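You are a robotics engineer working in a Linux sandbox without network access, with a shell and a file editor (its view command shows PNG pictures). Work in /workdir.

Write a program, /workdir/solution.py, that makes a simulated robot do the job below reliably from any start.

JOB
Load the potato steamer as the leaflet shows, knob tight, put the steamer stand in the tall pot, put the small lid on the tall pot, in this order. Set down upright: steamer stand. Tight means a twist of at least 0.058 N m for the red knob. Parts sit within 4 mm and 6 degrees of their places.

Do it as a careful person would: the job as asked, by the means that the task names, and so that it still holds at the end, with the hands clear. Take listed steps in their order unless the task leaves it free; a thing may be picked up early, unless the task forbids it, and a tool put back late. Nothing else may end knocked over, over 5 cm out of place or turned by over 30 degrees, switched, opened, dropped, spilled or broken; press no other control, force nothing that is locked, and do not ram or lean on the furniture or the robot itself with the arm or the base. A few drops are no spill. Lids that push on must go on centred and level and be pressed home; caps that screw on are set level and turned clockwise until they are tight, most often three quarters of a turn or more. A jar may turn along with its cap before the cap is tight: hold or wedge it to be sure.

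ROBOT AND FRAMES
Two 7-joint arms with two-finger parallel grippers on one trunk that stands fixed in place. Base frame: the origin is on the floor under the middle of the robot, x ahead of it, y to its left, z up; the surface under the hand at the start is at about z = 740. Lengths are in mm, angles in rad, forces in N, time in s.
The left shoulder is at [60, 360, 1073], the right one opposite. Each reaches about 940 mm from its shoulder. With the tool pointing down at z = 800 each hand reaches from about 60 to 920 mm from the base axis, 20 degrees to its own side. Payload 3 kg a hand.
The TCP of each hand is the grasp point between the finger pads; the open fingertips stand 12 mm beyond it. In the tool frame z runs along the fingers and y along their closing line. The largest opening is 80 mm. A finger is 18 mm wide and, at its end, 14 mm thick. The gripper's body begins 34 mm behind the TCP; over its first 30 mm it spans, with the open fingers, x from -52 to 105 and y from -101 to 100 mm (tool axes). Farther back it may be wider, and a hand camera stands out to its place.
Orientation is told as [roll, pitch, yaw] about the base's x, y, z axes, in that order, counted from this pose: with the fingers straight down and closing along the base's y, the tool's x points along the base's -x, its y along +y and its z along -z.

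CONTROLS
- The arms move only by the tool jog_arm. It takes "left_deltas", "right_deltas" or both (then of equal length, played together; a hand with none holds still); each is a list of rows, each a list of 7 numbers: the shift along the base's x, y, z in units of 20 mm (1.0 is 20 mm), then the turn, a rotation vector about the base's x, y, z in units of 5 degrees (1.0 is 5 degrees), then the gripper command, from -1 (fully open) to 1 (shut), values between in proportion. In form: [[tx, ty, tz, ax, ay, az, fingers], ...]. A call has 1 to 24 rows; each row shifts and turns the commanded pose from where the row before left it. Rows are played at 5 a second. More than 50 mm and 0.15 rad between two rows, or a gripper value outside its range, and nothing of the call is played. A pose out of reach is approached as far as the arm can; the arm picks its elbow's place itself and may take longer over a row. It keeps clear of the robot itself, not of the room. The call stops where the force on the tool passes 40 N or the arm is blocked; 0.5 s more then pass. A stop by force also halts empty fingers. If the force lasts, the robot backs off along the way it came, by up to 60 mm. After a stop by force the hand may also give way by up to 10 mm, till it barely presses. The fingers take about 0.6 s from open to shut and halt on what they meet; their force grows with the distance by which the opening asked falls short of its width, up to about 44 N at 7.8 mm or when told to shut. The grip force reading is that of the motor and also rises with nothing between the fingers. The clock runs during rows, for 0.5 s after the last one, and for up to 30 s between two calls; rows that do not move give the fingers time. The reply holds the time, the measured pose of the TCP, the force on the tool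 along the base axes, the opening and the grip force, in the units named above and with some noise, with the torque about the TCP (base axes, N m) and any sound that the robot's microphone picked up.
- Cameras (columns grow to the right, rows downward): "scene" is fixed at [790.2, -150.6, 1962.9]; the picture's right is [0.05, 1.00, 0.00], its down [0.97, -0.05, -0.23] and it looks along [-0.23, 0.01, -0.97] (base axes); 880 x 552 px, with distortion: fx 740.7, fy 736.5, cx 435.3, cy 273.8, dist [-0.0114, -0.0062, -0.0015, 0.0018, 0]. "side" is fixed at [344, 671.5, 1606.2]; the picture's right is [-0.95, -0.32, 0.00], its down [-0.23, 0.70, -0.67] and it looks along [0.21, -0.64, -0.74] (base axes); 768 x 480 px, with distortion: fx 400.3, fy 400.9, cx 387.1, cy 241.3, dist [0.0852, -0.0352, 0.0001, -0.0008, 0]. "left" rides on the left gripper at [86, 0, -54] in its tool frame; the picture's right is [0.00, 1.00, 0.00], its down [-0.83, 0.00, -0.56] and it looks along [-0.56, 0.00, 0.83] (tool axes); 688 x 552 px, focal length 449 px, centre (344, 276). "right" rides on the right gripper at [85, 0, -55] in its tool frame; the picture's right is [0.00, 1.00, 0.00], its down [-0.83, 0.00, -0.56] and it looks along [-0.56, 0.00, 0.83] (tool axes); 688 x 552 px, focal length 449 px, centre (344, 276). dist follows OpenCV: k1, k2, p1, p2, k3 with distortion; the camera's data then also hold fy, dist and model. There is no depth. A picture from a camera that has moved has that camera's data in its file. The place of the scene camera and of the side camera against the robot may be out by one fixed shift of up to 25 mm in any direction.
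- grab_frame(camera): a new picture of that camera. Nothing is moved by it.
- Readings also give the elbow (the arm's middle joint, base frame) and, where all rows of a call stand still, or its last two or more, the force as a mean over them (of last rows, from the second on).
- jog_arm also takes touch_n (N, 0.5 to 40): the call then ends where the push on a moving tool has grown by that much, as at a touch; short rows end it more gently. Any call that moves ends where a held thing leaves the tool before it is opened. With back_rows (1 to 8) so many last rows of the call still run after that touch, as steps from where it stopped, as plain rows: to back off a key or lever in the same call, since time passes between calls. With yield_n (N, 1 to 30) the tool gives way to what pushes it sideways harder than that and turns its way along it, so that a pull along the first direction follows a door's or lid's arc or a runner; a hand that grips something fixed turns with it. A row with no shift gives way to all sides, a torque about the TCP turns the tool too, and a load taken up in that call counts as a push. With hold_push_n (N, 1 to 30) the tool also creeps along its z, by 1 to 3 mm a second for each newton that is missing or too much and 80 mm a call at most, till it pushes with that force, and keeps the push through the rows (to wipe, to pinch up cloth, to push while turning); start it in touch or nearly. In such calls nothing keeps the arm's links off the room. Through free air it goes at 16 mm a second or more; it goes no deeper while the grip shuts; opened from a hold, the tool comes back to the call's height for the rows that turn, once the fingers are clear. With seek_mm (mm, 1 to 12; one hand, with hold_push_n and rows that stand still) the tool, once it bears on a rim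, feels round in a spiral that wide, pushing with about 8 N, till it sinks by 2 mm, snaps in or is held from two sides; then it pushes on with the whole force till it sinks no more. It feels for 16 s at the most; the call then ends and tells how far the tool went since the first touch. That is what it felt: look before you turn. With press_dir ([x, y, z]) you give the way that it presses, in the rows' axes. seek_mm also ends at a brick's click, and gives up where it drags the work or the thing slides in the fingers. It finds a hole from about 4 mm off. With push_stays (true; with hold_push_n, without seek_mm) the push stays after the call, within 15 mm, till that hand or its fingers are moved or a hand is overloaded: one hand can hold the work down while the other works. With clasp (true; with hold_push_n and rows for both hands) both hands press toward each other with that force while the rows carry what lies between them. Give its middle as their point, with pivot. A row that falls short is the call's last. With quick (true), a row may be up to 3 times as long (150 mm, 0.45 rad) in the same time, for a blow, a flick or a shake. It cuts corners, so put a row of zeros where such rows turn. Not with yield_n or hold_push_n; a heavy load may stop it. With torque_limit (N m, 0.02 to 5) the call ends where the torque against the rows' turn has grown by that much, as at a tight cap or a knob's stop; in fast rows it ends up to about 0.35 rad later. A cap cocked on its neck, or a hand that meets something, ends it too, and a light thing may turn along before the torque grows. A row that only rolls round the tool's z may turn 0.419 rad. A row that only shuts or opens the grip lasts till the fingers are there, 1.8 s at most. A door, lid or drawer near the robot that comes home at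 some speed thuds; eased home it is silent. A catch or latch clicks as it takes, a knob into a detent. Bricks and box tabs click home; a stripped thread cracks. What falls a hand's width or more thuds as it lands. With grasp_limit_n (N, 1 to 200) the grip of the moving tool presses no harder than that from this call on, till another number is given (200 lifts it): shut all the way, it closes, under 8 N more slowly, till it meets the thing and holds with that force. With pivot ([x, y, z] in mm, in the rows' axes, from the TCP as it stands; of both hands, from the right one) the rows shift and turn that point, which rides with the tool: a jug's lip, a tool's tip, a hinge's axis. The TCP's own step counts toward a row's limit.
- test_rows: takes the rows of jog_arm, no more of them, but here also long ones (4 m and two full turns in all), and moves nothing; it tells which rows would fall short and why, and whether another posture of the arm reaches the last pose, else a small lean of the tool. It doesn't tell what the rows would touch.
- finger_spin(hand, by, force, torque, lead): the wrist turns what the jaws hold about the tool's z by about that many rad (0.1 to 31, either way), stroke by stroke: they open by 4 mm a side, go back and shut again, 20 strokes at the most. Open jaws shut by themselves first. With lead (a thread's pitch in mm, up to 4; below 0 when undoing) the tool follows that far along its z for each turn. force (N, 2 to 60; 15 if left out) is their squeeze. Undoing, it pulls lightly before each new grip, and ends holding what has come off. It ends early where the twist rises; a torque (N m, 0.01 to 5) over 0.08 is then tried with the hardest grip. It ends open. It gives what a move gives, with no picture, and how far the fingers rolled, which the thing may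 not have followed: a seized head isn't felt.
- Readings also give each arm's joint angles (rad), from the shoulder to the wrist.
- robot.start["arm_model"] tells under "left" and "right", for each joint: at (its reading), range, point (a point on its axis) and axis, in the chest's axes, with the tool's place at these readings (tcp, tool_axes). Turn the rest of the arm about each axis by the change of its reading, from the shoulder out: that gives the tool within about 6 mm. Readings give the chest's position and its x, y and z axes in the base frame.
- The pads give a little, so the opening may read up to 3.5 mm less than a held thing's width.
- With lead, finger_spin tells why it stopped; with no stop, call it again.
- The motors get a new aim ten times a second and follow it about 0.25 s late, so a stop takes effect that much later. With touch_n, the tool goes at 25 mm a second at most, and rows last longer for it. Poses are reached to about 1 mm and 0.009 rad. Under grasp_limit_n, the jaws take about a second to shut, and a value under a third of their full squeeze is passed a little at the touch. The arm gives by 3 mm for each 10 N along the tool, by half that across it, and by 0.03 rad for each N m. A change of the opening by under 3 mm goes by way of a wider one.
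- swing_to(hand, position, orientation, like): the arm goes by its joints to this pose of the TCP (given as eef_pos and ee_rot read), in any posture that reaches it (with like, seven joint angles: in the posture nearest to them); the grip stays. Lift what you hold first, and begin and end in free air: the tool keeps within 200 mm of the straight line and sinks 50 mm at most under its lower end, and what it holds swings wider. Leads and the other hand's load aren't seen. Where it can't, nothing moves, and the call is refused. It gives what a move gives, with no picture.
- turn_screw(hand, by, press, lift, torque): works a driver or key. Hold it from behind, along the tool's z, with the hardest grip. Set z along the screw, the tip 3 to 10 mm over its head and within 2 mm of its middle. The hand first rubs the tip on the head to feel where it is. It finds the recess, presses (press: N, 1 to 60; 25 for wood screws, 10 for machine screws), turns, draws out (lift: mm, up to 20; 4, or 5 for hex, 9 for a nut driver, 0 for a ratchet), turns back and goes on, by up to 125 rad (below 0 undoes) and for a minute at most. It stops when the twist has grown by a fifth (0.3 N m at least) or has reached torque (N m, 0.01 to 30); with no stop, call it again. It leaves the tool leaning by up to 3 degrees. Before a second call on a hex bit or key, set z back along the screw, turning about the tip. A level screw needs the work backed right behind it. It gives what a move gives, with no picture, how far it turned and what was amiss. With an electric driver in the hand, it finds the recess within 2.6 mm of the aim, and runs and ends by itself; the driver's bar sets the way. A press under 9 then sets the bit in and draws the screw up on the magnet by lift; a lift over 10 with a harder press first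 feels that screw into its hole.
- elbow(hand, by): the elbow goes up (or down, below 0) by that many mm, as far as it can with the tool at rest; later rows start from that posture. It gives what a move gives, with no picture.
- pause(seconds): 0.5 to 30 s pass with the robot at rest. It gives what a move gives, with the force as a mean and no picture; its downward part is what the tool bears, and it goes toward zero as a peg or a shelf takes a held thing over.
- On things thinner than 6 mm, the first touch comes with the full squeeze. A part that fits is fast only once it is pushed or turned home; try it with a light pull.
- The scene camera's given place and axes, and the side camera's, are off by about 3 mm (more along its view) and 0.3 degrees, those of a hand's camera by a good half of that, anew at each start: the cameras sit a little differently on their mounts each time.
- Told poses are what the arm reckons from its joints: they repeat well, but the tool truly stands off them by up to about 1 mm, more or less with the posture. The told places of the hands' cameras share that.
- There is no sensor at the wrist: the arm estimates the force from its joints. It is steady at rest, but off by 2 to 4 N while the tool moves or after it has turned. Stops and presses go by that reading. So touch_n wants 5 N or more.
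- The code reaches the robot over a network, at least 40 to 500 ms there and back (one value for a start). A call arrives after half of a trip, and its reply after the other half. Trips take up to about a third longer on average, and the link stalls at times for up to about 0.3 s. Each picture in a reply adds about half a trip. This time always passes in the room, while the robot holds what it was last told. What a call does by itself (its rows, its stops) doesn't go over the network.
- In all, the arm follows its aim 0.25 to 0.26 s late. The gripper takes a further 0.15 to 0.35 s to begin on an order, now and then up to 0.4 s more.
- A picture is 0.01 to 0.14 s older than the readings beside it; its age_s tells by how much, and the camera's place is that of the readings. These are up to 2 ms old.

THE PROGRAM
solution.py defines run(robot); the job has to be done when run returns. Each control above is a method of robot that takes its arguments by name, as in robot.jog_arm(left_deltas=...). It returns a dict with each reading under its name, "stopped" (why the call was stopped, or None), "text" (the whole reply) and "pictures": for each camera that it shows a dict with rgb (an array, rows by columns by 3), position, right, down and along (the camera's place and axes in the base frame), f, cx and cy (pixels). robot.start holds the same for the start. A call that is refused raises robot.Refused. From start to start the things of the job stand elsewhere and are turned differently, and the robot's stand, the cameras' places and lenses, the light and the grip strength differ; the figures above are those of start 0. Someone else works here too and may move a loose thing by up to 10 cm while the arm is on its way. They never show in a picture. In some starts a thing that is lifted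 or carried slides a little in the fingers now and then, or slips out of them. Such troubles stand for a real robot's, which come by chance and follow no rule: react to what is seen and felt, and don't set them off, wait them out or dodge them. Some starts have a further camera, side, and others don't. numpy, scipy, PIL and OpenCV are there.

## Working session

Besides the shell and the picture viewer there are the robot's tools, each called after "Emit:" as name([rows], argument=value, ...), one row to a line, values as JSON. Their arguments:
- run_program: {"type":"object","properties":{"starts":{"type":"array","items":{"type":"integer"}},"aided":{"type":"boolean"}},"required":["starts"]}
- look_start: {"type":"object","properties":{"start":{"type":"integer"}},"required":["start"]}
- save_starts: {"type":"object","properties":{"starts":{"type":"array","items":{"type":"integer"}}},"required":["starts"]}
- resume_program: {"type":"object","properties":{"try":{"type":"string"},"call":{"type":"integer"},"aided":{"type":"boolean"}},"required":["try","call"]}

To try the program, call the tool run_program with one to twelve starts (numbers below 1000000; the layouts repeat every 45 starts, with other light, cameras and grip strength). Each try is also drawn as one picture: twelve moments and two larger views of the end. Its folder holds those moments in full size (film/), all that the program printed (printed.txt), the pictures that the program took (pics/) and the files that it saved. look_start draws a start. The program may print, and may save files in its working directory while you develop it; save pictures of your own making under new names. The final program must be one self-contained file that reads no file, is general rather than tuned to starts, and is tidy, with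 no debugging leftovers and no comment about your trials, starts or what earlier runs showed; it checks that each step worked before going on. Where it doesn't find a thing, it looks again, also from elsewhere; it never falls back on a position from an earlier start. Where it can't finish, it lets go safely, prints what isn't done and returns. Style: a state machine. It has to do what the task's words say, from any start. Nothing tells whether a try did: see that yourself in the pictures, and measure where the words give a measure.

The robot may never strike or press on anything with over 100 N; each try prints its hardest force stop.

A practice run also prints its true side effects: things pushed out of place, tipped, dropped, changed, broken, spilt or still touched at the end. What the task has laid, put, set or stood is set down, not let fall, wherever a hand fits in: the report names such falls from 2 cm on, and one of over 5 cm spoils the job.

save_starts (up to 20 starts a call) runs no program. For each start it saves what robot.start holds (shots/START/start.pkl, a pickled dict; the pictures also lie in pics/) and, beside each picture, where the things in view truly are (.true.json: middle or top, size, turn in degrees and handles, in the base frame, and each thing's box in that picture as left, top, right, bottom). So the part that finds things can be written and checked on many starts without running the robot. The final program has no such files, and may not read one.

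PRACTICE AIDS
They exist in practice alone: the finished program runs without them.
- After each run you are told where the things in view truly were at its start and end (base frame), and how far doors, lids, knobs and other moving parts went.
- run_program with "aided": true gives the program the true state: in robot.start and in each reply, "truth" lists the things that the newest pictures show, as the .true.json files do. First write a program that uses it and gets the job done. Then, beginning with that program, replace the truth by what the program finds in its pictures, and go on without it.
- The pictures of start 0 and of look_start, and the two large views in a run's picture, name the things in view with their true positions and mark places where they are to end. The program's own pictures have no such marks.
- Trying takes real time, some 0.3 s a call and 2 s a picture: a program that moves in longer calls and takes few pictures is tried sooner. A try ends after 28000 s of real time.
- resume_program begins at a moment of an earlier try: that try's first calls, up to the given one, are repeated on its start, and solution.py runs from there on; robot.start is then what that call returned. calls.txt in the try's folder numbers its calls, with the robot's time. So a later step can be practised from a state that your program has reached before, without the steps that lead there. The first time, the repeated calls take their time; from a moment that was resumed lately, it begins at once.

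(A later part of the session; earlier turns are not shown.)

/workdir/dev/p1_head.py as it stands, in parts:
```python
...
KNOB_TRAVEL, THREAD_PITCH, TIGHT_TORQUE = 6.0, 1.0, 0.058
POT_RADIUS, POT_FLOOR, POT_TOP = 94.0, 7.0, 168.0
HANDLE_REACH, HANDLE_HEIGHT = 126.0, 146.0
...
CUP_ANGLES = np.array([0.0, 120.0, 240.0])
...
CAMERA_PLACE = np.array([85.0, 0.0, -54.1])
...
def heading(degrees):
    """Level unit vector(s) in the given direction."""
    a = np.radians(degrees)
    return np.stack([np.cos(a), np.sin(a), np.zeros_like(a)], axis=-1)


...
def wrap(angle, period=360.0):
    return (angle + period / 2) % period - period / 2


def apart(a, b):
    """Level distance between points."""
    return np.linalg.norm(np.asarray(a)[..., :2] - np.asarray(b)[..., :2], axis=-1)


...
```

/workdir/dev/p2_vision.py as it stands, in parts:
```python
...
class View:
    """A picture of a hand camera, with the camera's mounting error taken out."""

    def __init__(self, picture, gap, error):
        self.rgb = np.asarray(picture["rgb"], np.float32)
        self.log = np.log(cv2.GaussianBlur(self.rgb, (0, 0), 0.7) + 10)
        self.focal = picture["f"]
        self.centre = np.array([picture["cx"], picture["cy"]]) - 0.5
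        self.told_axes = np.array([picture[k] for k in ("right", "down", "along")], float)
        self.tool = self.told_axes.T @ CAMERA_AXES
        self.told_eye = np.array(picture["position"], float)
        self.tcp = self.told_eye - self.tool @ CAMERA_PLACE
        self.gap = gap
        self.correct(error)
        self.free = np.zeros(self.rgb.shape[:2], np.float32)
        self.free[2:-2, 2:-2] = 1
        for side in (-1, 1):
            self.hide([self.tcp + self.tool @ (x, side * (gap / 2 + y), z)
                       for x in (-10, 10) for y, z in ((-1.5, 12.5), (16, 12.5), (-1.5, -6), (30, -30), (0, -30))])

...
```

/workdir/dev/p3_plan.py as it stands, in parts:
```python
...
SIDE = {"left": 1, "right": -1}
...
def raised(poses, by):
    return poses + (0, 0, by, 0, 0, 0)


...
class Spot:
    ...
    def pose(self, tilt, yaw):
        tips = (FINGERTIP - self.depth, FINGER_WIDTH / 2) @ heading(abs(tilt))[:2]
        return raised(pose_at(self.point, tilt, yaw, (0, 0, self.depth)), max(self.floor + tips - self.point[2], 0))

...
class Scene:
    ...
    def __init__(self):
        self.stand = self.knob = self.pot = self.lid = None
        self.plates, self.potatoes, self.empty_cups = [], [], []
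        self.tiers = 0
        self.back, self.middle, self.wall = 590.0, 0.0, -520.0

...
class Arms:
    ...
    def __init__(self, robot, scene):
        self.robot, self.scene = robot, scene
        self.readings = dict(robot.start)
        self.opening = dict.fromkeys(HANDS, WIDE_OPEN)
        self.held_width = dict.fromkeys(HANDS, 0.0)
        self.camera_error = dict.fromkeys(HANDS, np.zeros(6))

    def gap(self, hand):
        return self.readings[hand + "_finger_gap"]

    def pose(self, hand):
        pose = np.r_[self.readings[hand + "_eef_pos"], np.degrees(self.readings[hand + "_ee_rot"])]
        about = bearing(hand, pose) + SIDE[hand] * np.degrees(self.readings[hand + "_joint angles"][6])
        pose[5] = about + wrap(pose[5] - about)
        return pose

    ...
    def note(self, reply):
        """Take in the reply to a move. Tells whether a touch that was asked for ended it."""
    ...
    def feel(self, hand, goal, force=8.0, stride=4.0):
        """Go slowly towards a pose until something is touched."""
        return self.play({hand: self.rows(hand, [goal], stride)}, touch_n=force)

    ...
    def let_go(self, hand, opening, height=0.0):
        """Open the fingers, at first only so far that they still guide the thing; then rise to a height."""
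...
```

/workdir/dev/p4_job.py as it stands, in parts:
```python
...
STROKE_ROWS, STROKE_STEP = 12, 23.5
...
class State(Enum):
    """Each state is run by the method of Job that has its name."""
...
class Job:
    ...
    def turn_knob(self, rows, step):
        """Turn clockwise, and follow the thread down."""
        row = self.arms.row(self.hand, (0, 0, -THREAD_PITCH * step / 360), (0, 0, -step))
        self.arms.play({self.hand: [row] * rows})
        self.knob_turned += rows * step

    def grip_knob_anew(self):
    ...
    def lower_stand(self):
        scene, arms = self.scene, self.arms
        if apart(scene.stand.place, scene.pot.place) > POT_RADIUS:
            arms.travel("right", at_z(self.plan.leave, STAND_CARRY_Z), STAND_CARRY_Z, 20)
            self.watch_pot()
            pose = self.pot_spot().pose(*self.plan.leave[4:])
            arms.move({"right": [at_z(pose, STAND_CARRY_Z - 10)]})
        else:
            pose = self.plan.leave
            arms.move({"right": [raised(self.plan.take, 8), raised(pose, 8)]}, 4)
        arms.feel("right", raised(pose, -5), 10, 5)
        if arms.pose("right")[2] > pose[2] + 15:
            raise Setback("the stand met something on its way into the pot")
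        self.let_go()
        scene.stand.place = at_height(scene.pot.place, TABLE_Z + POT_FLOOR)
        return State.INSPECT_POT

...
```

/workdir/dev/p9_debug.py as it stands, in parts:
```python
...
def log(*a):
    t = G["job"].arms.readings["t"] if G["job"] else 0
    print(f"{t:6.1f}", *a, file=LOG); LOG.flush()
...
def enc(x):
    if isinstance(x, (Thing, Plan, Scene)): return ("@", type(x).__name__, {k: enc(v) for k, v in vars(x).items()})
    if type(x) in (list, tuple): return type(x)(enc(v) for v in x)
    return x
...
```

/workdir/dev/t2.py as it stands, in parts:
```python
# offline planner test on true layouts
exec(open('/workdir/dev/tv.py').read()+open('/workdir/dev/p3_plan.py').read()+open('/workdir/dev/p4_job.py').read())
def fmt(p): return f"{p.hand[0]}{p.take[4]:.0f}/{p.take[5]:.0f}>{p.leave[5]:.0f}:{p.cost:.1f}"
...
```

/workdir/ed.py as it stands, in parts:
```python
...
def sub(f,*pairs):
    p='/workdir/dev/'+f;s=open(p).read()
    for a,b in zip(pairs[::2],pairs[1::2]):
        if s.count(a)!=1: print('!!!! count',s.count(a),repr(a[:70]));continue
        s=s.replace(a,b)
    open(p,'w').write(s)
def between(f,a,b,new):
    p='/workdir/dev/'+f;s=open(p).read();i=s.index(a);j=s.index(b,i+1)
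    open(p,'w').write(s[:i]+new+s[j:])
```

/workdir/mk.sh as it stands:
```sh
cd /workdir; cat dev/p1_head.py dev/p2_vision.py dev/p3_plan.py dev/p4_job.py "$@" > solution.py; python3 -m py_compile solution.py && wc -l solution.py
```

```bash
cd /workdir && cat dev/p9_debug.py; cat ed.py; cat resume.py; cat lg.sh ctx.sh; cat dev/t12.py dev/t11.py; ls runs | tail -30
```

```text
# ---- development logger (not part of the final program)
import pickle, time, traceback, sys
np.set_printoptions(precision=1, suppress=True, linewidth=200)
LOG = open("log.txt", "w")
G = dict(n=0, state="", truth=[], job=None)
def log(*a):
    t = G["job"].arms.readings["t"] if G["job"] else 0
    print(f"{t:6.1f}", *a, file=LOG); LOG.flush()
_step = Job.step
def step(self, state):
    G["job"] = self; G["state"] = state.name
    log("==", state.name, self.progress())
    r = _step(self, state)
    if r is State.RECOVER: log("SETBACK")
    return r
Job.step = step
_sb = Setback.__init__
def sb(self, *a): log("!!", *a); _sb(self, *a)
Setback.__init__ = sb
def look(self, hand):
    r = self.robot.grab_frame(camera=hand); p = dict(r["pictures"][hand]); G["truth"] = r.get("truth") or []
    j = G["job"]
    q = dict(p, truth=G["truth"], cam=hand, error=self.camera_error[hand], read={k: v for k, v in self.readings.items() if k not in ("pictures", "truth", "arm_model")},
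             tiers=j.scene.tiers, stand=j.scene.stand and (j.scene.stand.place, j.scene.stand.yaw), held=j.held and (j.held.place, j.held.axes), wood=j.wood.get(hand))
    del q["rgb"]; q["jpg"] = cv2.imencode(".png", np.asarray(p["rgb"]))[1]
    pickle.dump(q, open(f"p{G['n']:03d}_{G['state']}.pkl", "wb")); log("look", G["n"], hand); G["n"] += 1
    st = [t for t in G["truth"] if "stand" in t["name"]]
    if st and G["state"].startswith(("INSPECT", "TIGHT")):
        c = np.array(st[0]["centre"])
        log("  truth", [(t["name"].split()[-1], *t["centre"], t["yaw"], t["tilt"]) for t in G["truth"] if apart(t["centre"], c) < 75])
    return View(p, self.gap(hand), self.camera_error[hand])
Arms.look = look
_play = Arms.play
def play(self, rows, **o):
    try: return _play(self, rows, **o)
    finally:
        R = self.readings
        for h in rows: log("  ", sys._getframe(1).f_code.co_name, h[0], len(rows[h]), self.pose(h), "F", R[h + "_wrist_force"], R[h + "_wrist_torque"][2], "gap", R[h + "_finger_gap"], R[h + "_grasp_force"], np.degrees(R[h + "_joint angles"]).round().astype(int), (R.get("stopped") or "")[:150], [(k, R[k]) for k in R if "sound" in k or "reach" in k or "hear" in k] or "")
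        for k in [k for k in R if "sound" in k or "reach" in k or "hear" in k]: del R[k]
Arms.play = play
def wrapfind(fn, key):
    f = globals()[fn]
    def g(view, near, reach, *a, **k):
        out = f(view, near, reach, *a, **k)
        if reach < 200:
            T = [t for t in G["truth"] if key in t["name"]]
            log("  ", fn, np.array(near), [(o.place, round(float(o.score), 2), round(o.yaw, 1), round(o.slant, 1), "err", o.place[:2] - min(T, key=lambda t: apart(t["centre"], o.place))["centre"][:2] if T else "") for o in out])
        return out
    globals()[fn] = g
for fn, key in [("find_plates", "plate"), ("find_bare_stand", "stand"), ("find_pot", "tall"), ("find_lid", "lid"), ("find_knobs", "knob"), ("find_potatoes", "scrub")]: wrapfind(fn, key)
_rc = read_cups
def read_cups(view, stand, tiers):
    out = _rc(view, stand, tiers); log("   cups", [(s[:2], p and (p.place - s)[:2], p and round(float(p.score), 2)) for s, p in out]); return out
_mh = Job.measure_held_plate
def mh(self, view):
    a = self.held; _mh(self, view); b = self.held
    log("   held", a.place, "->", b.place, Rotation.from_matrix(b.axes @ a.axes.T).as_rotvec(degrees=True), round(b.score, 2))
Job.measure_held_plate = mh
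_tk = Job.take
def tk(self, *a, **k):
    _tk(self, *a, **k); log("   plan", self.plan)
Job.take = tk
_ts = Job.take_stock
def ts(self, *a):
    t = time.process_time(); m = _ts(self, *a); s = self.scene
    log("   stock", m, round(time.process_time() - t, 1), s.back, s.tiers, [(p.place[:2].round(), round(float(p.score), 2)) for p in [s.stand, s.pot, s.lid, s.knob] + s.plates + s.potatoes if p], self.arms.camera_error); return m
Job.take_stock = ts
_kh = Job.knob_height
def kh(self, view):
    z = _kh(self, view); log("   knob z", round(z, 1), "tcp", view.tcp); return z
Job.knob_height = kh

_lg = Job.let_go
def lg(self, *a):
    if G["state"] in ("LOWER_STAND", "SET_LID") or (G["state"] in ("SEAT_POTATO", "THREAD_PLATE") and len(self.scene.empty_cups) < 2): self.arms.look(self.hand)
    if G["state"] == "TIGHTEN_KNOB":
        self.arms.play({self.hand: [self.arms.row(self.hand)] * 6}); self.arms.let_go(self.hand, 46); self.arms.play({self.hand: [self.arms.row(self.hand)] * 6})
    _lg(self, *a)
Job.let_go = lg
def enc(x):
    if isinstance(x, (Thing, Plan, Scene)): return ("@", type(x).__name__, {k: enc(v) for k, v in vars(x).items()})
    if type(x) in (list, tuple): return type(x)(enc(v) for v in x)
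    return x
def dec(x):
    if type(x) is tuple and len(x) == 3 and isinstance(x[0], str) and x[0] == "@":
        o = object.__new__(globals()[x[1]]); vars(o).update({k: dec(v) for k, v in x[2].items()}); return o
    if type(x) in (list, tuple): return type(x)(dec(v) for v in x)
    return x
class Counting:
    def __init__(self, r): self._r = r
    def __getattr__(self, k):
        a = getattr(self._r, k)
        if k in ("start", "Refused"): return a
        def f(*p, **q): G["calls"] += 1; return a(*p, **q)
        return f
G["calls"] = 0; STATES = []; RESUME = None
_st2 = Job.step
def st2(self, state):
    global RESUME
    if RESUME:
        S = RESUME; RESUME = None; state = State[S["state"]]; G["calls"] = S["calls"]; G["n"] = S["n"]
        vars(self).update({k: dec(v) for k, v in S["job"].items()}); vars(self.arms).update(S["arms"]); self.arms.scene = self.scene
    STATES.append(pickle.dumps(dict(state=state.name, calls=G["calls"], n=G["n"], t=self.arms.readings["t"], job={k: enc(v) for k, v in vars(self).items() if k not in ("robot", "arms")},
                       arms={k: v for k, v in vars(self.arms).items() if k not in ("robot", "scene", "readings")})))
    pickle.dump(STATES, open("states.pkl", "wb"))
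    try: return _st2(self, state)
    except Exception: log("!! CRASH", traceback.format_exc()); raise
Job.step = st2
def run(robot): Job(Counting(robot)).run()
import sys
def sub(f,*pairs):
    p='/workdir/dev/'+f;s=open(p).read()
    for a,b in zip(pairs[::2],pairs[1::2]):
        if s.count(a)!=1: print('!!!! count',s.count(a),repr(a[:70]));continue
        s=s.replace(a,b)
    open(p,'w').write(s)
def between(f,a,b,new):
    p='/workdir/dev/'+f;s=open(p).read();i=s.index(a);j=s.index(b,i+1)
    open(p,'w').write(s[:i]+new+s[j:])
# resume.py run STATE [k] [extra files] : build solution.py that resumes at the k-th entry of STATE
import sys,pickle,base64,os
S=[b for b in pickle.load(open(f'/workdir/runs/{sys.argv[1]}/states.pkl','rb')) if pickle.loads(b)['state']==sys.argv[2]][int(sys.argv[3])]
open('/workdir/dev/p9_resume.py','w').write(f"import base64\nRESUME=pickle.loads(base64.b64decode({base64.b64encode(S)!r}))\n")
os.system('sh /workdir/mk.sh dev/p9_debug.py dev/p9_resume.py '+' '.join(sys.argv[4:]));s=pickle.loads(S);print('call',s['calls'],'t',s['t'])
# lg.sh run from to : log between robot times
awk -v a=$2 -v b=$3 '$1>=a && $1<=b' /workdir/runs/$1/log.txt | sed -e 's/array(//g; s/np.float64//g; s/  */ /g; s/stopped in row.*was asked.*/TOUCH/' | cut -c1-${4:-210}
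# ctx.sh run nbefore maxcount : log lines before each setback
grep -v "truth\| look \|SETBACK\|stock" /workdir/runs/$1/log.txt | grep -B${2:-3} -m${3:-2} '!!' | sed -e 's/array(//g; s/np.float64//g; s/  */ /g; s/stopped in row.*was asked.*/TOUCH/; s/ F \[[^]]*\] [-0-9.]* gap/ g/' | cut -c1-${4:-250}
import sys;sys.path.insert(0,'/workdir/dev')
from t11 import *
for run in sys.argv[1:]:
    last=''
    for f in files(run,'SET_KNOB')+files(run,'TIGHTEN'):
        T=ld(f)['truth'];s=state(T)
        if s!=last: print(run[4:],f.split('/')[-1][:8],s,[t['tilt'] for t in T if 'scrub' in t['name']])
        last=s
exec(open('/workdir/dev/tw.py').read())
def ld(f): return pickle.load(open(f,'rb'))
def state(T):
    S=[t for t in T if 'stand' in t['name']]
    if not S: return
    S=S[0];P=sorted([t for t in T if 'plate' in t['name'] and apart(t['centre'],S['centre'])<5],key=lambda t:t['centre'][2]);o=[]
    for p in P:
        cups=np.array(p['centre'])+43*heading(p['yaw']+90+CUP_ANGLES)
        o.append(f"{p['yaw']%120:.0f}:"+','.join(f"{apart(cups,t['centre']).min():.1f}" for t in T if 'scrub' in t['name'] and apart(t['centre'],S['centre'])<70 and abs(t['centre'][2]-p['centre'][2]+4)<12))
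    return f"S{S['yaw']%120:.0f} "+' '.join(o)
if __name__=='__main__':
  for run in sys.argv[1:]:
    last=''
    for f in files(run):
        st=f.split('/')[-1][5:-4]
        if st!=last and st in('TAKE_KNOB','TAKE_STAND','TAKE_LID'): print(run,st[5:],state(ld(f)['truth']))
        last=st
003_start0
004_start1
005_start1
006_start1
007_start1
008_start1
009_start1
010_start1
011_start2
011_start20
011_start22
011_start3
011_start7
011_start9
012_start0
012_start1
012_start4
012_start6
013_start10
013_start2
013_start26
013_start27
013_start3
013_start5
013_start7
013_start9
014_start2
```

```bash
cd /workdir && python3 dev/t12.py 013_start9 013_start10 013_start26 013_start5 2>&1 | cut -c1-190; cat dev/tw.py
```

```text
start9 p078_SET S29 90:2.0,2.7,1.8 90:0.9,1.7,2.0 91:2.2,1.0,1.4 [0, 1, 0, 0, 0, 0, 0, 0, 0]
start9 p079_TIG S22 83:2.1,4.2,1.4 83:1.4,3.7,1.9 84:1.8,2.8,2.8 [0, 14, 10, 0, 0, 21, 19, 0, 21]
start9 p082_TIG S22 83:1.7,4.2,1.4 83:1.4,3.7,1.9 84:1.8,2.8,2.8 [0, 14, 10, 0, 0, 21, 19, 0, 21]
start9 p083_TIG S22 83:1.8,4.4,0.5 83:1.4,3.7,1.9 83:2.5,2.2,3.2 [0, 14, 10, 0, 0, 21, 19, 0, 21]
start9 p084_TIG S2 63:2.4,4.0,1.1 63:3.8,3.1,3.1 64:2.1,2.2,2.8 [10, 15, 12, 0, 17, 21, 20, 14, 22]
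start9 p085_TIG S2 63:2.4,4.0,1.1 63:3.8,3.1,2.7 64:2.1,2.2,2.8 [10, 15, 13, 0, 18, 22, 20, 15, 23]
start9 p086_TIG S83 24:2.6,3.6,1.2 24:2.9,3.1,2.3 25:2.1,2.3,2.2 [15, 16, 15, 0, 22, 22, 25, 15, 25]
start10 p059_SET S77 90:0.0,0.6,0.9 89:0.4,1.2,1.0 89:1.2,1.0,0.9 [0, 0, 0, 0, 0, 0, 0, 0, 0]
start10 p060_TIG S54 67:2.6,0.7,1.8 65:2.5,1.4,3.1 65:1.8,3.0,2.9 [9, 0, 13, 23, 4, 0, 0, 0, 12]
start10 p064_TIG S54 66:2.3,0.8,1.3 65:2.5,1.4,3.1 65:1.8,3.0,3.5 [9, 0, 13, 24, 2, 0, 0, 0, 12]
start10 p065_TIG S42 55:2.8,2.7,1.2 54:0.5,3.4,2.3 54:1.5,2.2,4.2 [0, 0, 15, 24, 2, 11, 15, 0, 12]
start10 p067_TIG S119 12:3.2,1.6,2.1 10:1.0,2.4,1.7 10:1.2,2.3,3.4 [0, 0, 14, 24, 2, 12, 15, 0, 13]
start26 p058_SET S30 91:1.6,0.6,0.9 91:1.2,1.6,0.8 93:0.9,0.4,2.3 [0, 0, 0, 0, 0, 0, 0, 0, 0]
start26 p059_TIG S25 86:2.0,1.2,1.2 87:2.3,1.0,0.8 88:1.8,1.2,2.0 [0, 0, 0, 0, 0, 0, 0, 0, 0]
start26 p060_TIG S25 86:2.0,1.2,1.2 87:2.3,0.4,0.8 88:1.8,1.2,2.0 [0, 0, 0, 0, 0, 0, 0, 0, 0]
start26 p061_TIG S25 86:2.0,1.2,1.2 87:1.7,1.0,1.8 88:1.8,1.2,2.0 [0, 0, 0, 0, 0, 0, 0, 0, 0]
start26 p062_TIG S25 86:1.0,0.4,1.3 87:1.7,1.0,1.8 88:1.8,1.2,2.0 [0, 0, 0, 0, 0, 0, 0, 0, 0]
start26 p064_TIG S2 64:3.9,3.8,3.7 64:2.9,1.6,3.6 65:1.8,0.8,2.7 [19, 0, 17, 7, 12, 14, 15, 0, 21]
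start26 p065_TIG S2 64:3.9,3.8,3.7 64:3.1,2.8,0.7 65:1.8,0.8,2.7 [19, 0, 18, 12, 0, 15, 14, 0, 22]
start26 p066_TIG S80 21:3.9,3.3,1.6 21:2.5,2.3,1.0 23:2.3,1.7,3.4 [23, 0, 18, 13, 0, 17, 0, 2, 23]
start5 p082_SET S31 87:1.1,1.6,2.4 88:0.5,0.5,3.4 92:0.8,1.5,1.0 [0, 0, 0, 0, 15, 0, 0, 0, 15]
start5 p083_TIG S23 79:0.5,1.1,1.7 80:1.9,2.6,1.4 84:3.5,0.5,2.0 [16, 0, 0, 15, 0, 0, 0, 0, 15]
start5 p085_TIG S23 79:0.5,1.1,1.7 80:1.1,2.6,1.4 84:3.5,0.5,2.0 [16, 0, 0, 15, 0, 0, 0, 0, 15]
start5 p088_TIG S0 56:0.7,1.5,3.5 57:2.0,3.1,1.1 61:4.0,1.0,2.0 [17, 0, 0, 15, 0, 0, 0, 17, 15]
start5 p089_TIG S0 56:0.7,1.5,3.5 57:2.8,3.1,1.1 61:3.9,1.0,2.0 [17, 0, 0, 15, 0, 0, 0, 17, 15]
start5 p090_TIG S86 22:0.4,1.8,3.6 23:2.8,2.3,1.1 27:3.8,0.6,2.5 [19, 0, 11, 15, 0, 0, 15, 18, 15]
start5 p091_TIG S42 97:2.0,3.3,3.9 99:1.1,2.6,2.0 103:3.7,0.6,2.0 [20, 0, 0, 15, 0, 0, 17, 17, 15]
import sys,time;sys.path.insert(0,'/workdir')
from lib import *
exec(''.join(open(f'/workdir/dev/{f}.py').read() for f in('p1_head','p2_vision','p3_plan','p4_job')))
np.set_printoptions(precision=2,suppress=True,linewidth=170)
def vw(f,n=None):
    if n is not None: f=glob.glob(f'/workdir/runs/{f}/p{n:03d}_*.pkl')[0]
    p=pickle.load(open(f,'rb'));p['rgb']=cv2.imdecode(p['jpg'],1);p['file']=f
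    try: v=View(p,p['read'][p['cam']+'_finger_gap'],p['error'])
    except TypeError: v=View(p,p['read'][p['cam']+'_finger_gap'],p['error'],CAMERA_PLACE)
    v.p=p;return v
def files(pat,state=''): return sorted(glob.glob(f'/workdir/runs/{pat}/p[0-9]*_{state}*.pkl'))
def show(L,nc=3,sc=.75,name='a'):
    ims=[]
    for r,n in L:
        v=vw(r,n);im=v.p['rgb'].copy();cv2.putText(im,v.p['file'].split('runs/')[1][:-4],(5,22),0,.7,(255,0,255),2);ims.append(im)
    save(name,cv2.resize(grid(ims,nc),None,fx=sc,fy=sc,interpolation=cv2.INTER_AREA))
```

```bash
cd /workdir && grep -n "== " runs/013_start26/log.txt | tail -12; awk '/== SET_KNOB/,/== INSPECT_STAND/' runs/013_start26/log.txt | grep -v truth | sed -e 's/array(//g; s/np.float64//g; s/  */ /g; s/stopped in row.*was asked.*/TOUCH/' | cut -c1-200 | head -90
```

```text
430: 489.3 == INSPECT_STAND (3, 0, True, False)
436: 491.2 == CENTRE_POTATO (3, 0, True, False)
441: 498.8 == INSPECT_STAND (3, 0, True, False)
447: 501.1 == CENTRE_POTATO (3, 0, True, False)
452: 508.0 == INSPECT_STAND (3, 0, True, False)
458: 510.1 == TAKE_STAND (3, 0, True, False)
470: 523.6 == LOWER_STAND (3, 0, True, False)
480: 551.4 == INSPECT_POT (3, 0, True, False)
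486: 553.2 == TAKE_LID (3, 0, True, True)
494: 560.7 == SET_LID (3, 0, True, True)
502: 571.6 == INSPECT_LID (3, 0, True, True)
507: 573.2 == FINISH (3, 0, True, True)
 382.2 == SET_KNOB (3, 0, False, False)
 388.8 move l 27 [643.4 60.5 983.5 -0.1 0.1 68.4] F [6.4, -4.6, -8.2] 0.19 gap 29.3 23.0 [ 31 23 -4 100 2 57 94] 
 388.8 look 58 left
 388.8 find_knobs [642.6 60.4 977.5] [([641.3, 57.6, 977.5]), 0.87, (0.0), (0.0), 'err', [-1.7, -3.4]))]
 388.8 find_knobs [642.6 60.4 971.5] [([644.2, 65. , 971.5]), 0.87, (0.0), (0.0), 'err', [1.2, 4. ]))]
 388.8 find_knobs [642.6 60.4 983.5] [([638.3, 50.1, 983.5]), 0.87, (0.0), (0.0), 'err', [ -4.7, -10.9]))]
 388.8 knob z 977.9 tcp [642.6 60.4 983.5]
 388.8 find_plates [644.4 59.8 844.2] [([644.1, 59.4, 843.7]), 0.78, (62.6), (0.5), 'err', [-0.9, 0.4]))]
 390.1 move l 2 [643.3 59. 932.3 0. 0.1 69.4] F [5.0, -2.9, -8.8] 0.0 gap 29.3 23.1 [ 31 27 -4 102 3 51 95] 
 390.8 move l 1 [644.3 59.8 925.8 -0.1 0.1 68.9] F [4.9, -3.1, -9.3] 0.34 gap 29.3 23.0 [ 31 28 -4 102 3 50 94] 
 393.3 feel l 10 [644.8 59.6 914.3 0. 0.1 68.9] F [0.3, -1.1, 0.4] -0.22 gap 29.3 22.9 [ 31 29 -4 102 3 49 94] TOUCH
 393.3 == TIGHTEN_KNOB (3, 0, False, False)
 396.3 turn_knob l 12 [ 644.9 59.5 914.2 -0.1 0.1 -212.9] F [-3.2, 5.1, 13.7] -0.43 gap 29.3 22.7 [ -10 37 43 101 -31 54 -167] 
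 397.9 let_go l 3 [ 644.4 58.9 913.3 0.1 0. -213.5] F [-4.3, 3.9, 10.0] -0.4 gap 46.3 0.1 [ -10 38 43 100 -31 54 -168] 
 401.1 grip_knob_anew l 13 [644.5 59.6 910.5 0.1 0.1 69.3] F [0.8, -0.2, -0.1] -0.2 gap 46.3 0.1 [ 32 29 -5 102 4 49 94] 
 402.9 grip l 2 [645. 59.5 910.7 0.1 0.1 69. ] F [1.7, -0.6, 0.1] -0.03 gap 29.3 22.5 [ 32 29 -5 102 4 49 94] 
 406.1 turn_knob l 12 [ 645. 59.7 910.5 0.2 0. -213.6] F [-3.4, 4.2, 13.9] -0.37 gap 29.3 23.4 [ -10 38 43 101 -31 54 -168] 
 407.6 let_go l 3 [ 644.6 59.8 909.3 0.2 0. -213. ] F [-4.4, 2.8, 10.6] -0.38 gap 46.3 0.0 [ -10 38 43 101 -31 54 -167] 
 410.8 grip_knob_anew l 13 [644.9 59.8 910.2 0. -0.1 68.8] F [1.2, -2.1, 0.9] -0.26 gap 46.3 0.1 [ 33 29 -6 102 4 49 94] 
 412.7 grip l 2 [644.4 59.1 910.8 0. -0.1 68.5] F [0.0, -1.4, 0.6] -0.22 gap 29.3 22.8 [ 33 29 -6 102 4 49 94] 
 415.7 turn_knob l 12 [ 644.3 58.2 910.8 0. 0.1 -213.9] F [-3.1, 2.0, 12.3] -0.36 gap 29.3 22.8 [ -10 38 44 101 -32 54 -167] 
 417.3 let_go l 3 [ 644.5 58.9 909.3 0.1 0.1 -213.7] F [-3.9, 3.2, 9.7] -0.33 gap 46.3 0.1 [ -10 38 44 101 -32 54 -167] 
 420.4 grip_knob_anew l 13 [644.4 59.4 909.5 0.1 0. 69.4] F [1.0, -1.5, 0.3] -0.22 gap 46.3 0.0 [ 32 29 -5 102 3 49 94] 
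 422.3 grip l 2 [644.7 59.2 909.6 0.1 0. 69.1] F [0.9, -1.2, 0.3] -0.18 gap 29.0 23.0 [ 32 30 -5 102 3 49 94] 
 425.3 turn_knob l 12 [ 644.7 59.7 909.5 0.2 0.1 -213.3] F [-5.7, 4.7, 13.3] -0.52 gap 29.0 22.7 [ -10 38 43 101 -31 54 -167] 
 426.9 let_go l 3 [ 644.5 59.6 908.5 0.2 0.1 -213.2] F [-4.5, 3.3, 10.0] -0.47 gap 46.1 0.1 [ -10 38 43 101 -31 54 -167] 
 430.1 grip_knob_anew l 13 [644.6 59. 908.5 0.1 0. 69.4] F [0.6, -0.7, 1.1] -0.22 gap 46.1 0.0 [ 33 30 -6 102 4 49 94] 
 432.0 grip l 2 [644.7 58.9 908.3 0.2 0. 69.1] F [1.0, -1.1, 0.5] -0.23 gap 29.5 23.1 [ 32 30 -6 102 4 49 94] 
 435.0 turn_knob l 12 [ 644.4 59.2 908.2 0.1 0.1 -213.4] F [-3.3, 4.6, 13.0] -0.53 gap 29.5 23.2 [ -11 39 44 101 -32 54 -167] 
 436.8 let_go l 3 [ 644.5 59.4 907.2 0.1 0.1 -212.8] F [-4.2, 2.9, 10.6] -0.42 gap 45.6 0.1 [ -10 39 44 101 -32 54 -167] 
 440.0 grip_knob_anew l 13 [644.4 59.6 908.3 -0.1 -0.1 68.9] F [0.2, -0.6, 0.6] -0.27 gap 45.6 0.0 [ 32 30 -5 102 3 48 94] 
 441.9 grip l 2 [644.2 59.7 908.5 -0.2 -0.1 68.7] F [-0.2, -0.6, 0.9] -0.22 gap 29.0 23.1 [ 32 29 -5 102 3 48 94] 
 445.0 turn_knob l 12 [ 644.6 58.7 908.4 0. 0. -213.5] F [-2.1, 2.2, 12.5] -0.5 gap 29.0 23.4 [ -10 38 43 100 -31 54 -167] 
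 446.4 let_go l 3 [ 645. 59.4 907.5 0. 0. -213.2] F [-4.6, 3.6, 9.7] -0.52 gap 46.1 0.0 [ -10 38 43 101 -31 54 -167] 
 449.5 grip_knob_anew l 13 [644.8 59.4 907.8 -0.1 -0.2 69.2] F [-0.3, -0.6, 1.1] -0.25 gap 46.1 0.0 [ 33 30 -6 102 4 48 94] 
 451.4 grip l 2 [644.7 59. 907.3 0. -0.3 68.6] F [-0.5, -1.0, 1.0] -0.18 gap 29.3 23.2 [ 33 30 -6 102 4 48 94] 
 454.4 turn_knob l 12 [ 644.3 59.4 906.8 0.2 0.1 -213.6] F [-4.8, 2.6, 12.8] -0.34 gap 29.3 22.7 [ -10 38 43 101 -31 54 -168] 
 455.8 let_go l 3 [ 644.3 59.4 905.7 0.3 0. -213.5] F [-4.6, 3.5, 10.8] -0.32 gap 46.3 0.0 [ -10 38 42 101 -31 53 -168] 
 459.0 grip_knob_anew l 13 [644.6 59.1 907.4 0.1 0.1 69. ] F [1.8, -0.8, 0.5] -0.28 gap 46.3 0.1 [ 33 30 -6 102 4 49 94] 
 460.9 grip l 2 [644.4 59.1 907.3 0.1 0.1 68.7] F [0.5, -0.9, 0.0] -0.17 gap 29.3 23.1 [ 33 30 -6 102 4 49 93] 
 461.9 tighten_knob l 2 [644.3 59.1 907.3 0. 0. 68.7] F [-0.5, -0.5, 3.8] -0.11 gap 29.3 22.8 [ 33 30 -6 102 4 49 93] 
 461.9 look 59 left
 461.9 find_plates [644.1 59.4 844.2] [([643.1, 59.2, 843.1]), 0.63, (58.0), (0.3), 'err', [-0.9, 0.2]))]
 463.9 turn_knob l 6 [644.1 59.3 907.2 -0.1 -0.1 15. ] F [-2.4, -0.4, 8.3] -0.35 gap 29.3 22.9 [ 25 29 3 102 -2 48 43] 
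 463.9 look 60 left
 463.9 find_plates [643.1 59.2 844.2] [([643.1, 59.4, 843.2]), 0.58, (58.6), (0.2), 'err', [-0.9, 0.4]))]
 465.9 turn_knob l 6 [644.1 59.6 907.2 -0.1 -0.3 -38.9] F [-3.7, 2.7, 10.9] -0.3 gap 29.3 23.0 [ 16 30 12 102 -8 48 -7] 
 465.9 look 61 left
 465.9 find_plates [643.1 59.4 844.2] [([643.4, 59.2, 843.2]), 0.61, (58.5), (0.1), 'err', [-0.6, 0.2]))]
 468.2 turn_knob l 6 [644.4 59.5 907.3 0.1 -0.3 -93.1] F [-5.1, 3.9, 13.2] -0.36 gap 29.3 22.7 [ 8 31 22 102 -14 49 -57] 
 468.2 look 62 left
 468.2 find_plates [643.4 59.2 844.2] [([643.5, 59.2, 843.4]), 0.71, (59.2), (0.8), 'err', [-0.5, 0.2]))]
 470.3 turn_knob l 6 [ 644.6 59.3 907.3 0.2 -0.2 -147. ] F [-6.0, 4.7, 13.5] -0.27 gap 29.3 23.0 [ 0 34 31 102 -21 51 -107] 
 470.3 look 63 left
 470.3 find_plates [643.5 59.2 844.2] [([643.1, 58.8, 843.6]), 0.67, (57.9), (0.4), 'err', [-0.9, -0.2]))]
 472.3 turn_knob l 6 [ 644.6 58.9 906.7 0.2 0.1 -201. ] F [-3.7, 4.0, 15.6] -0.35 gap 29.0 23.4 [ -9 37 41 101 -30 53 -156] 
 472.3 look 64 left
 472.3 find_plates [643.1 58.8 844.2] [([642.4, 59. , 843.4]), 0.67, (36.2), (0.6), 'err', [-0.6, -0. ]))]
 474.4 let_go l 3 [ 644.6 58.8 906.6 0.2 0.1 -201. ] F [-4.3, 4.2, 11.4] -0.44 gap 46.1 0.1 [ -9 37 41 101 -30 53 -156] 
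 477.6 grip_knob_anew l 13 [644.4 59.3 904.8 0. -0.1 68.9] F [0.0, -0.8, -0.1] -0.21 gap 46.1 0.1 [ 32 30 -6 102 4 48 94] 
 479.4 grip l 2 [644.1 59.2 905.7 0. -0.1 68.5] F [-0.4, 0.1, 0.8] -0.2 gap 29.0 23.3 [ 32 30 -6 102 4 48 94] 
 480.4 tighten_knob l 2 [644.1 59.2 905.7 -0.1 -0.1 68.5] F [-1.4, 0.6, 4.3] -0.21 gap 29.0 23.0 [ 32 30 -6 102 4 48 94] 
 480.4 look 65 left
 480.4 find_plates [642.4 59. 844.2] [([642.6, 59.4, 843.2]), 0.66, (34.8), (0.4), 'err', [-0.4, 0.4]))]
 482.5 turn_knob l 6 [644.7 59.3 904.5 0. -0.1 14.6] F [-1.0, 0.2, 7.4] 0.03 gap 29.3 23.1 [ 24 30 4 102 -3 48 43] 
 482.5 look 66 left
 482.5 find_plates [642.6 59.4 844.2] [([643.8, 59.8, 842.9]), 0.54, (112.0), (0.2), 'err', [-0.2, 0.8]))]
 482.5 find_knobs [644. 59.3 898.3] [([645. , 59.5, 898.3]), 0.85, (0.0), (0.0), 'err', [0. , 0.5]))]
 482.5 find_knobs [644. 59.3 892.3] []
 482.5 find_knobs [644. 59.3 904.3] [([636.8, 57.4, 904.3]), 0.85, (0.0), (0.0), 'err', [-8.2, -1.6]))]
 482.5 knob z 901.7 tcp [644. 59.3 904.3]
 484.6 lg l 6 [644.7 59.2 904.5 0. -0.1 14.4] F [-0.9, 0.8, 7.1] -0.17 gap 29.3 23.0 [ 24 30 4 102 -3 48 43] 
 486.0 let_go l 3 [644.3 59.3 903.1 0. -0.1 14.4] F [-0.9, 1.0, 4.0] -0.18 gap 46.3 0.0 [ 24 30 4 102 -3 48 43] 
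 487.8 lg l 6 [644.3 59.3 903.1 0. -0.1 14.4] F [-0.9, 1.4, 3.8] -0.13 gap 46.3 0.0 [ 24 30 4 102 -3 48 43] 
 489.3 let_go l 5 [644.2 59.1 955.3 0. -0.1 14.4] F [-1.5, 0.7, 3.6] -0.23 gap 46.3 0.1 [ 24 25 4 101 -2 54 43] 
 489.3 == INSPECT_STAND (3, 0, True, False)
```

```bash
cd /workdir && grep -l finger_spin dev/*.py *.py; grep -h finger_spin runs/*/calls.txt | head -5; grep -n -A8 finger_spin dev/e*.py | cut -c1-220 | head -50; ls runs
```

```text
119 207.4 s finger_spin
120 215.4 s finger_spin
121 230.8 s finger_spin
122 245.8 s finger_spin
123 260.9 s finger_spin
003_start0
004_start1
005_start1
006_start1
007_start1
008_start1
009_start1
010_start1
011_start2
011_start20
011_start22
011_start3
011_start7
011_start9
012_start0
012_start1
012_start4
012_start6
013_start10
013_start2
013_start26
013_start27
013_start3
013_start5
013_start7
013_start9
014_start2
```

```bash
cd /workdir && grep -c finger_spin runs/*/calls.txt | grep -v ":0"; for r in $(grep -l finger_spin runs/*/calls.txt); do d=$(dirname $r); echo $d; grep -i -h "spin\|roll" $d/printed.txt | cut -c1-420 | head -12; done; ls; sed -n 1,60p dev/e3.py | cut -c1-200
```

```text
runs/006_start1/calls.txt:14
runs/007_start1/calls.txt:16
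runs/008_start1/calls.txt:14
runs/009_start1/calls.txt:14
runs/010_start1/calls.txt:14
runs/006_start1
ingers rolled: 1.501
ingers rolled: 1.501
ingers rolled: 1.501
ingers rolled: 1.501
ingers rolled: 1.501
ingers rolled: 1.501
ingers rolled: 1.501
ingers rolled: 1.501
ingers rolled: 1.501
ingers rolled: 1.501
ingers rolled: 1.501
ingers rolled: 1.501
runs/007_start1
{'stopped': None, 't': 493.1, 'fingers rolled': 15.882, 'strokes': 6}
{'stopped': None, 't': 519.1, 'fingers rolled': 3.002, 'strokes': 3}
runs/008_start1
runs/009_start1
runs/010_start1
__pycache__
ctx.sh
dev
ed.py
lg.sh
lib.py
mk.sh
pics
resume.py
runs
shots
solution.py
start0
v
def run(robot):
    b=Bot(robot); L='left';Rr='right'; b.g[L]=0
    S=np.array([591,64,0.])
    def rep(tag):
        b.pic(Rr,tag); print(tag,[(t['name'][-5:],t['centre'],t['yaw'],t['tilt'],t['foot_top_z']) for t in b.truth if np.hypot(*(np.array(t['centre'])-S)[:2])<70])
    def potato(p,yp,cup,yq,tilt,dz,off=0):
        p=np.array(p,float)
        b.move(L,[*b.pose(L)[0][:2],950]); b.g[L]=1-50/40
        b.move(L,[p[0],p[1],950],ori(yp,tilt)); b.move(L,p+[0,0,60],tail=1);b.pic(L,'pot_pre'); b.move(L,p+[0,0,dz],ori(yp,tilt),step=20,tail=1)
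        b.grip(L,0,n=3,grasp_limit_n=15); b.st(L,'potato')
        b.move(L,[p[0],p[1],950]);b.pic(L,'pot_held')
        q=S+Rz(cup)@[43,0,0]
        b.move(L,q+[0,0,950],ori(yq,tilt)); b.move(L,q+[0,0,800],ori(yq,tilt)); b.move(L,q+[0,0,770],ori(yq,tilt),step=4,touch_n=6); b.st(L,'down'); rep('down')
        b.grip(L,44,n=3); rep('rel')
        b.move(L,q+[0,0,950])
    potato([412,102,754],0,90,-90+20,-20,4)
    potato([424,-4,754],27,210,30,-20,7)
    for P in ([460,245],[620,415]):
        R=ori(-70,45) if P[1]>300 else ori(50,45)
        b.g[L]=1-50/40
        b.move(L,[*P,950],R); b.move(L,[*P,830],R,tail=1);b.move(L,[*P,780],R,step=15,tail=2);b.st(L,'at')
        b.grip(L,0,n=3,grasp_limit_n=200); b.move(L,[*P,960],R)
        R=ori(20,45) if P[1]>300 else ori(20,45)
        b.move(L,S+[0,0,960],R);b.move(L,S+[0,0,940],R,tail=1)
        zt=844-6 if P[1]<300 else 886-6
        b.move(L,S+[0,0,zt-4],R,step=5,touch_n=8);b.st(L,'seat');rep('seat')
        b.grip(L,40,n=2);b.move(L,S+[0,0,950],R)
    R=ori(0,0); b.g[L]=1-50/40
    b.move(L,[660,205,950],R);b.move(L,[683,205,830],R,tail=1);b.pic(L,'knob_pre');b.move(L,[683,205,766],R,step=15,tail=1,touch_n=8)
    b.grip(L,0,n=3);b.st(L,'knob');b.move(L,[683,205,950],R);b.pic(L,'knob_held')
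    b.move(L,S+[30,0,950],R,tail=1);b.pic(L,'knob_tip');b.move(L,S+[0,0,926],R,tail=2);rep('above');b.pic(L,'knob_above')
    r=b.move(L,S+[0,0,900],R,step=2,touch_n=6);b.st(L,'set');rep('set')
```

```bash
cd /workdir && python3 dev/t12.py 008_start1 009_start1 010_start1 2>&1 | cut -c1-170 | tail -30; awk '/== TIGHTEN/,/== INSPECT_STAND/' runs/010_start1/log.txt | grep -v truth | sed -e 's/array(//g; s/np.float64//g; s/  */ /g; s/stopped in row.*was asked.*/TOUCH/' | cut -c1-200 | head -30; grep -B1 finger_spin runs/010_start1/calls.txt | head -40 | tr '\n' ';'
```

```text
118 199.9 s grab_frame;119 207.4 s finger_spin;120 215.4 s finger_spin;121 230.8 s finger_spin;122 245.8 s finger_spin;123 260.9 s finger_spin;124 283.5 s finger_spin;125 298.5 s finger_spin;126 321.1 s finger_spin;127 336.3 s finger_spin;128 358.9 s finger_spin;129 374.2 s finger_spin;130 388.9 s finger_spin;131 411.6 s finger_spin;132 426.6 s finger_spin;awk: fatal: cannot open file `runs/010_start1/log.txt' for reading: No such file or directory
```

```bash
cd /workdir && cat > /tmp/a.py <<'EOF'
import sys; sys.path.insert(0,'/workdir')
from ed import *
sub('p1_head.py','POT_RADIUS, POT_FLOOR, POT_TOP = 94.0, 7.0, 168.0','POT_RADIUS, POT_FLOOR, POT_TOP = 94.0, 4.0, 168.0')
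sub('p2_vision.py','def __init__(self, picture, gap, error):','def __init__(self, picture, tcp, gap, error):',
'''        self.tcp = self.told_eye - self.tool @ CAMERA_PLACE
        self.gap = gap
''','''        self.tcp, self.gap = tcp, gap
''')
sub('p3_plan.py','''    def look(self, hand):
        picture = self.robot.grab_frame(camera=hand)["pictures"][hand]
        return View(picture, self.gap(hand), self.camera_error[hand])
''','''    def rest(self, seconds=0.5):
        self.note(self.robot.pause(seconds=seconds))

    def look(self, hand):
        self.rest()
        picture = self.robot.grab_frame(camera=hand)["pictures"][hand]
        return View(picture, self.pose(hand)[:3], self.gap(hand), self.camera_error[hand])
''')
sub('p4_job.py','arms.feel("right", raised(pose, -5), 10, 5)','arms.feel("right", raised(pose, -3), 10, 5)')
sub('p9_debug.py','''    r = self.robot.grab_frame(camera=hand);''','''    self.rest()
    r = self.robot.grab_frame(camera=hand);''','return View(p, self.gap(hand), self.camera_error[hand])','return View(p, self.pose(hand)[:3], self.gap(hand), self.camera_error[hand])')
between('p9_debug.py','_lg = Job.let_go','def enc(x):','')
EOF
python3 /tmp/a.py
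python3 - <<'EOF'
s=open('/workdir/dev/tw.py').read()
a=s.index('    try: v=View');b=s.index('    v.p=p')
s=s[:a]+"    v=View(p,np.array(p['read'][p['cam']+'_eef_pos']),p['read'][p['cam']+'_finger_gap'],p['error'])\n"+s[b:]
open('/workdir/dev/tw.py','w').write(s)
EOF
cat > dev/x1.py <<'EOF'

def tstate(self, tag=""):
    T = self.robot.grab_frame(camera=self.hand)["truth"]
    S=[t for t in T if 'stand' in t['name']][0];P=sorted([t for t in T if 'plate' in t['name'] and apart(t['centre'],S['centre'])<5],key=lambda t:t['centre'][2]);o=[]
    for p in P:
        cups=np.array(p['centre'])+43*heading(p['yaw']+90+CUP_ANGLES)
        o.append(f"{p['yaw']%120:.0f}:"+','.join(f"{apart(cups,t['centre']).min():.1f}" for t in T if 'scrub' in t['name'] and apart(t['centre'],S['centre'])<70 and abs(t['centre'][2]-p['centre'][2]+4)<12))
    K=[t for t in T if 'knob' in t['name']]
    log("TS", tag, f"S{S['yaw']%120:.0f}", S['centre'], ' '.join(o), K and K[0]['centre'])
EOF
cat > dev/x2.py <<'EOF'
def tighten_knob(self):
    arms=self.arms; h=self.hand
    tstate(self,"start")
    # strokes by the wrist joint alone
    for k in range(2):
        for part in range(2):
            j=np.array(arms.readings[h+"_joint angles"]); p=arms.pose(h)
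            j[6]-=SIDE[h]*np.radians(140); p[5]-=140; p[2]-=0.4
            try:
                r=self.robot.swing_to(hand=h,position=p[:3].tolist(),orientation=np.radians([0,0,wrap(p[5])]).tolist(),like=j.tolist()); arms.note(r)
                log("swing",arms.pose(h),np.degrees(r[h+"_joint angles"]).round(),r[h+"_wrist_force"]); self.knob_turned+=140
            except self.robot.Refused as e: log("refused",e)
            tstate(self,"swing")
        self.grip_knob_anew(); tstate(self,"regrip")
    for k in range(2):
        self.turn_knob(24,STROKE_STEP/2); tstate(self,"half speed")
        self.grip_knob_anew(); tstate(self,"regrip")
    for k in range(2):
        self.turn_knob(12,STROKE_STEP); tstate(self,"full speed")
        self.grip_knob_anew(); tstate(self,"regrip")
    self.let_go()
    return State.FINISH
Job.tighten_knob=tighten_knob
EOF
python3 resume.py 013_start10 TIGHTEN_KNOB 0 dev/x1.py dev/x2.py; head -3 runs/013_start10/calls.txt
```

```text
1688 solution.py
call 237 t 445.6
1 2.0 s jog_arm
2 2.2 s grab_frame
3 3.2 s grab_frame
```

Emit:
resume_program(try="013_start10", call=237, aided=true)

```text
start 10: the program ran to its end; ended at 543 s after 45 calls; force stops 0; side effects: none; picture: runs/015_start10/film.png
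truly, at the start (base frame, mm): steamer stand middle [496.0, 46.0, 819.0], turned 77.0 degrees; steaming plate middle [545.0, 420.0, 765.0], turned -87.0 degrees; scrubbed potato middle [514.0, -75.0, 758.0], turned 88.0 degrees; scrubbed potato middle [665.0, 65.0, 754.0], turned 177.0 degrees; scrubbed potato middle [509.0, -178.0, 758.0], turned -178.0 degrees; steaming plate middle [656.0, 255.0, 765.0], turned 102.0 degrees; scrubbed potato middle [656.0, 118.0, 754.0], turned 150.0 degrees; scrubbed potato middle [604.0, 59.0, 754.0], turned 170.0 degrees; scrubbed potato middle [561.0, -180.0, 758.0], turned -37.0 degrees; steaming plate middle [705.0, 429.0, 765.0], turned -87.0 degrees; scrubbed potato middle [617.0, -79.0, 758.0], turned 10.0 degrees; scrubbed potato middle [769.0, 108.0, 754.0], turned 121.0 degrees; scrubbed potato middle [656.0, -10.0, 754.0], turned -154.0 degrees; red knob middle [784.0, 17.0, 753.0], turned 145.0 degrees; tall pot middle [658.0, -415.0, 824.0], turned -62.0 degrees; small lid middle [770.0, -140.0, 771.0], turned -90.0 degrees
truly, at the end (base frame, mm): steamer stand middle [494.0, 42.0, 819.0], turned 51.0 degrees; steaming plate middle [494.0, 42.0, 823.0], turned -177.0 degrees; scrubbed potato middle [496.0, -1.0, 819.0], turned 61.0 degrees; scrubbed potato middle [495.0, -4.0, 861.0], turned 150.0 degrees; scrubbed potato middle [454.0, 61.0, 777.0], turned -122.0 degrees; steaming plate middle [494.0, 43.0, 781.0], turned 64.0 degrees; scrubbed potato middle [458.0, 61.0, 860.0], turned 90.0 degrees; scrubbed potato middle [529.0, 62.0, 861.0], turned 149.0 degrees; scrubbed potato middle [529.0, 67.0, 777.0], turned -93.0 degrees; steaming plate middle [494.0, 42.0, 865.0], turned -57.0 degrees; scrubbed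 potato middle [530.0, 66.0, 819.0], turned -15.0 degrees; scrubbed potato middle [496.0, -2.0, 777.0], turned 124.0 degrees; scrubbed potato middle [454.0, 62.0, 818.0], turned -91.0 degrees; red knob middle [494.0, 42.0, 901.0], turned -22.0 degrees; tall pot middle [658.0, -415.0, 824.0], turned -62.0 degrees; small lid middle [770.0, -140.0, 771.0], turned -90.0 degrees
Not done: knob not tight, stand not in the pot, lid not on the pot.
```

```bash
cd /workdir && sh lg.sh 015_start10 0 9999 170 | grep -v "let_go\|grip"
```

```text
 445.6 == TIGHTEN_KNOB (3, 0, False, False)
 445.6 TS start S77 [497.0, 46.0, 820.0] 90:0.0,0.6,0.9 89:0.4,1.2,0.2 89:1.2,1.0,0.9 [497.0, 46.0, 906.0]
 450.3 swing [494.3 42.9 915.5 0.1 0.2 -80. ] [ -0. 14. 37. 129. -13. 41. -34.] [-0.6, 2.4, 13.6]
 450.3 TS swing S78 [496.0, 42.0, 821.0] 92:0.5,0.8,1.5 90:0.9,0.9,1.0 90:1.5,1.0,0.9 [495.0, 40.0, 906.0]
 455.0 swing [ 495. 42.8 915.2 0. -0.1 -220. ] [ -3. 15. 39. 129. -14. 41. -174.] [3.1, -1.4, 13.2]
 455.0 TS swing S74 [494.0, 44.0, 821.0] 88:1.1,0.5,2.0 86:1.4,1.1,0.1 86:1.3,1.1,1.4 [493.0, 45.0, 906.0]
 467.0 swing [493.9 42.7 911.2 -0.2 0.1 -80. ] [ 27. 12. 9. 129. -3. 39. -42.] [-0.6, -0.8, 10.2]
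 467.0 TS swing S68 [493.0, 44.0, 820.0] 82:0.4,0.5,1.1 80:0.9,1.2,2.7 80:3.6,1.7,4.0 [494.0, 44.0, 905.0]
 471.7 swing [ 494.2 42.8 910.7 0.1 0.2 -220. ] [ 23. 12. 13. 130. -4. 39. -181.] [4.5, 0.1, 13.1]
 471.7 TS swing S62 [496.0, 43.0, 820.0] 76:0.5,0.9,1.9 74:0.5,1.1,1.7 74:3.3,2.0,3.0 [495.0, 42.0, 904.0]
 484.9 turn_knob l 24 [ 493.5 42.6 910.9 0.1 -0.1 -221.9] F [1.1, -0.9, 11.2] 0.19 gap 29.1 20.2 [ 24 12 12 130 -4 39 -183] 
 484.9 TS half speed S56 [493.0, 44.0, 820.0] 70:0.7,1.2,1.7 68:1.1,1.5,2.3 68:3.6,1.4,2.6 [493.0, 44.0, 903.0]
 499.4 turn_knob l 24 [ 493.3 42.7 908.7 -0.2 -0.1 -221.5] F [1.3, -0.3, 10.0] 0.23 gap 29.4 19.7 [ 24 12 12 130 -4 39 -182] 
 499.4 TS half speed S51 [494.0, 43.0, 820.0] 65:1.0,0.7,2.3 63:0.3,1.6,1.8 63:3.1,2.4,2.6 [494.0, 43.0, 903.0]
 510.9 turn_knob l 12 [ 493.8 42.5 907. 0. -0.1 -222.1] F [0.0, -0.5, 12.1] -0.05 gap 29.1 20.0 [ 23 12 13 129 -5 39 -183] 
 510.9 TS full speed S51 [494.0, 43.0, 819.0] 64:1.6,0.7,2.3 63:0.3,0.6,1.8 63:3.3,2.4,2.6 [494.0, 43.0, 902.0]
 522.2 turn_knob l 12 [ 493.5 42.3 907.1 0. 0.1 -221.8] F [2.8, 0.1, 12.2] 0.28 gap 29.4 19.8 [ 23 12 13 130 -4 38 -182] 
 522.2 TS full speed S51 [494.0, 42.0, 819.0] 64:1.6,1.2,2.3 63:0.3,0.6,1.8 63:3.3,2.4,3.6 [494.0, 42.0, 901.0]
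 533.8 == FINISH (3, 0, False, False)
 538.5 move l 16 [ 369.4 560.1 1199.6 0. -0.1 29.9] F [0.8, -1.3, 2.1] -0.11 gap 46.5 0.0 [ 32 -54 -42 130 -33 94 31] 
 543.3 move r 5 [ 390.2 -345.2 1299.8 0. 0.1 -0.2] F [2.5, -2.3, 0.3] -0.25 gap 49.9 0.2 [ -6 -38 5 120 3 98 -1] 
```

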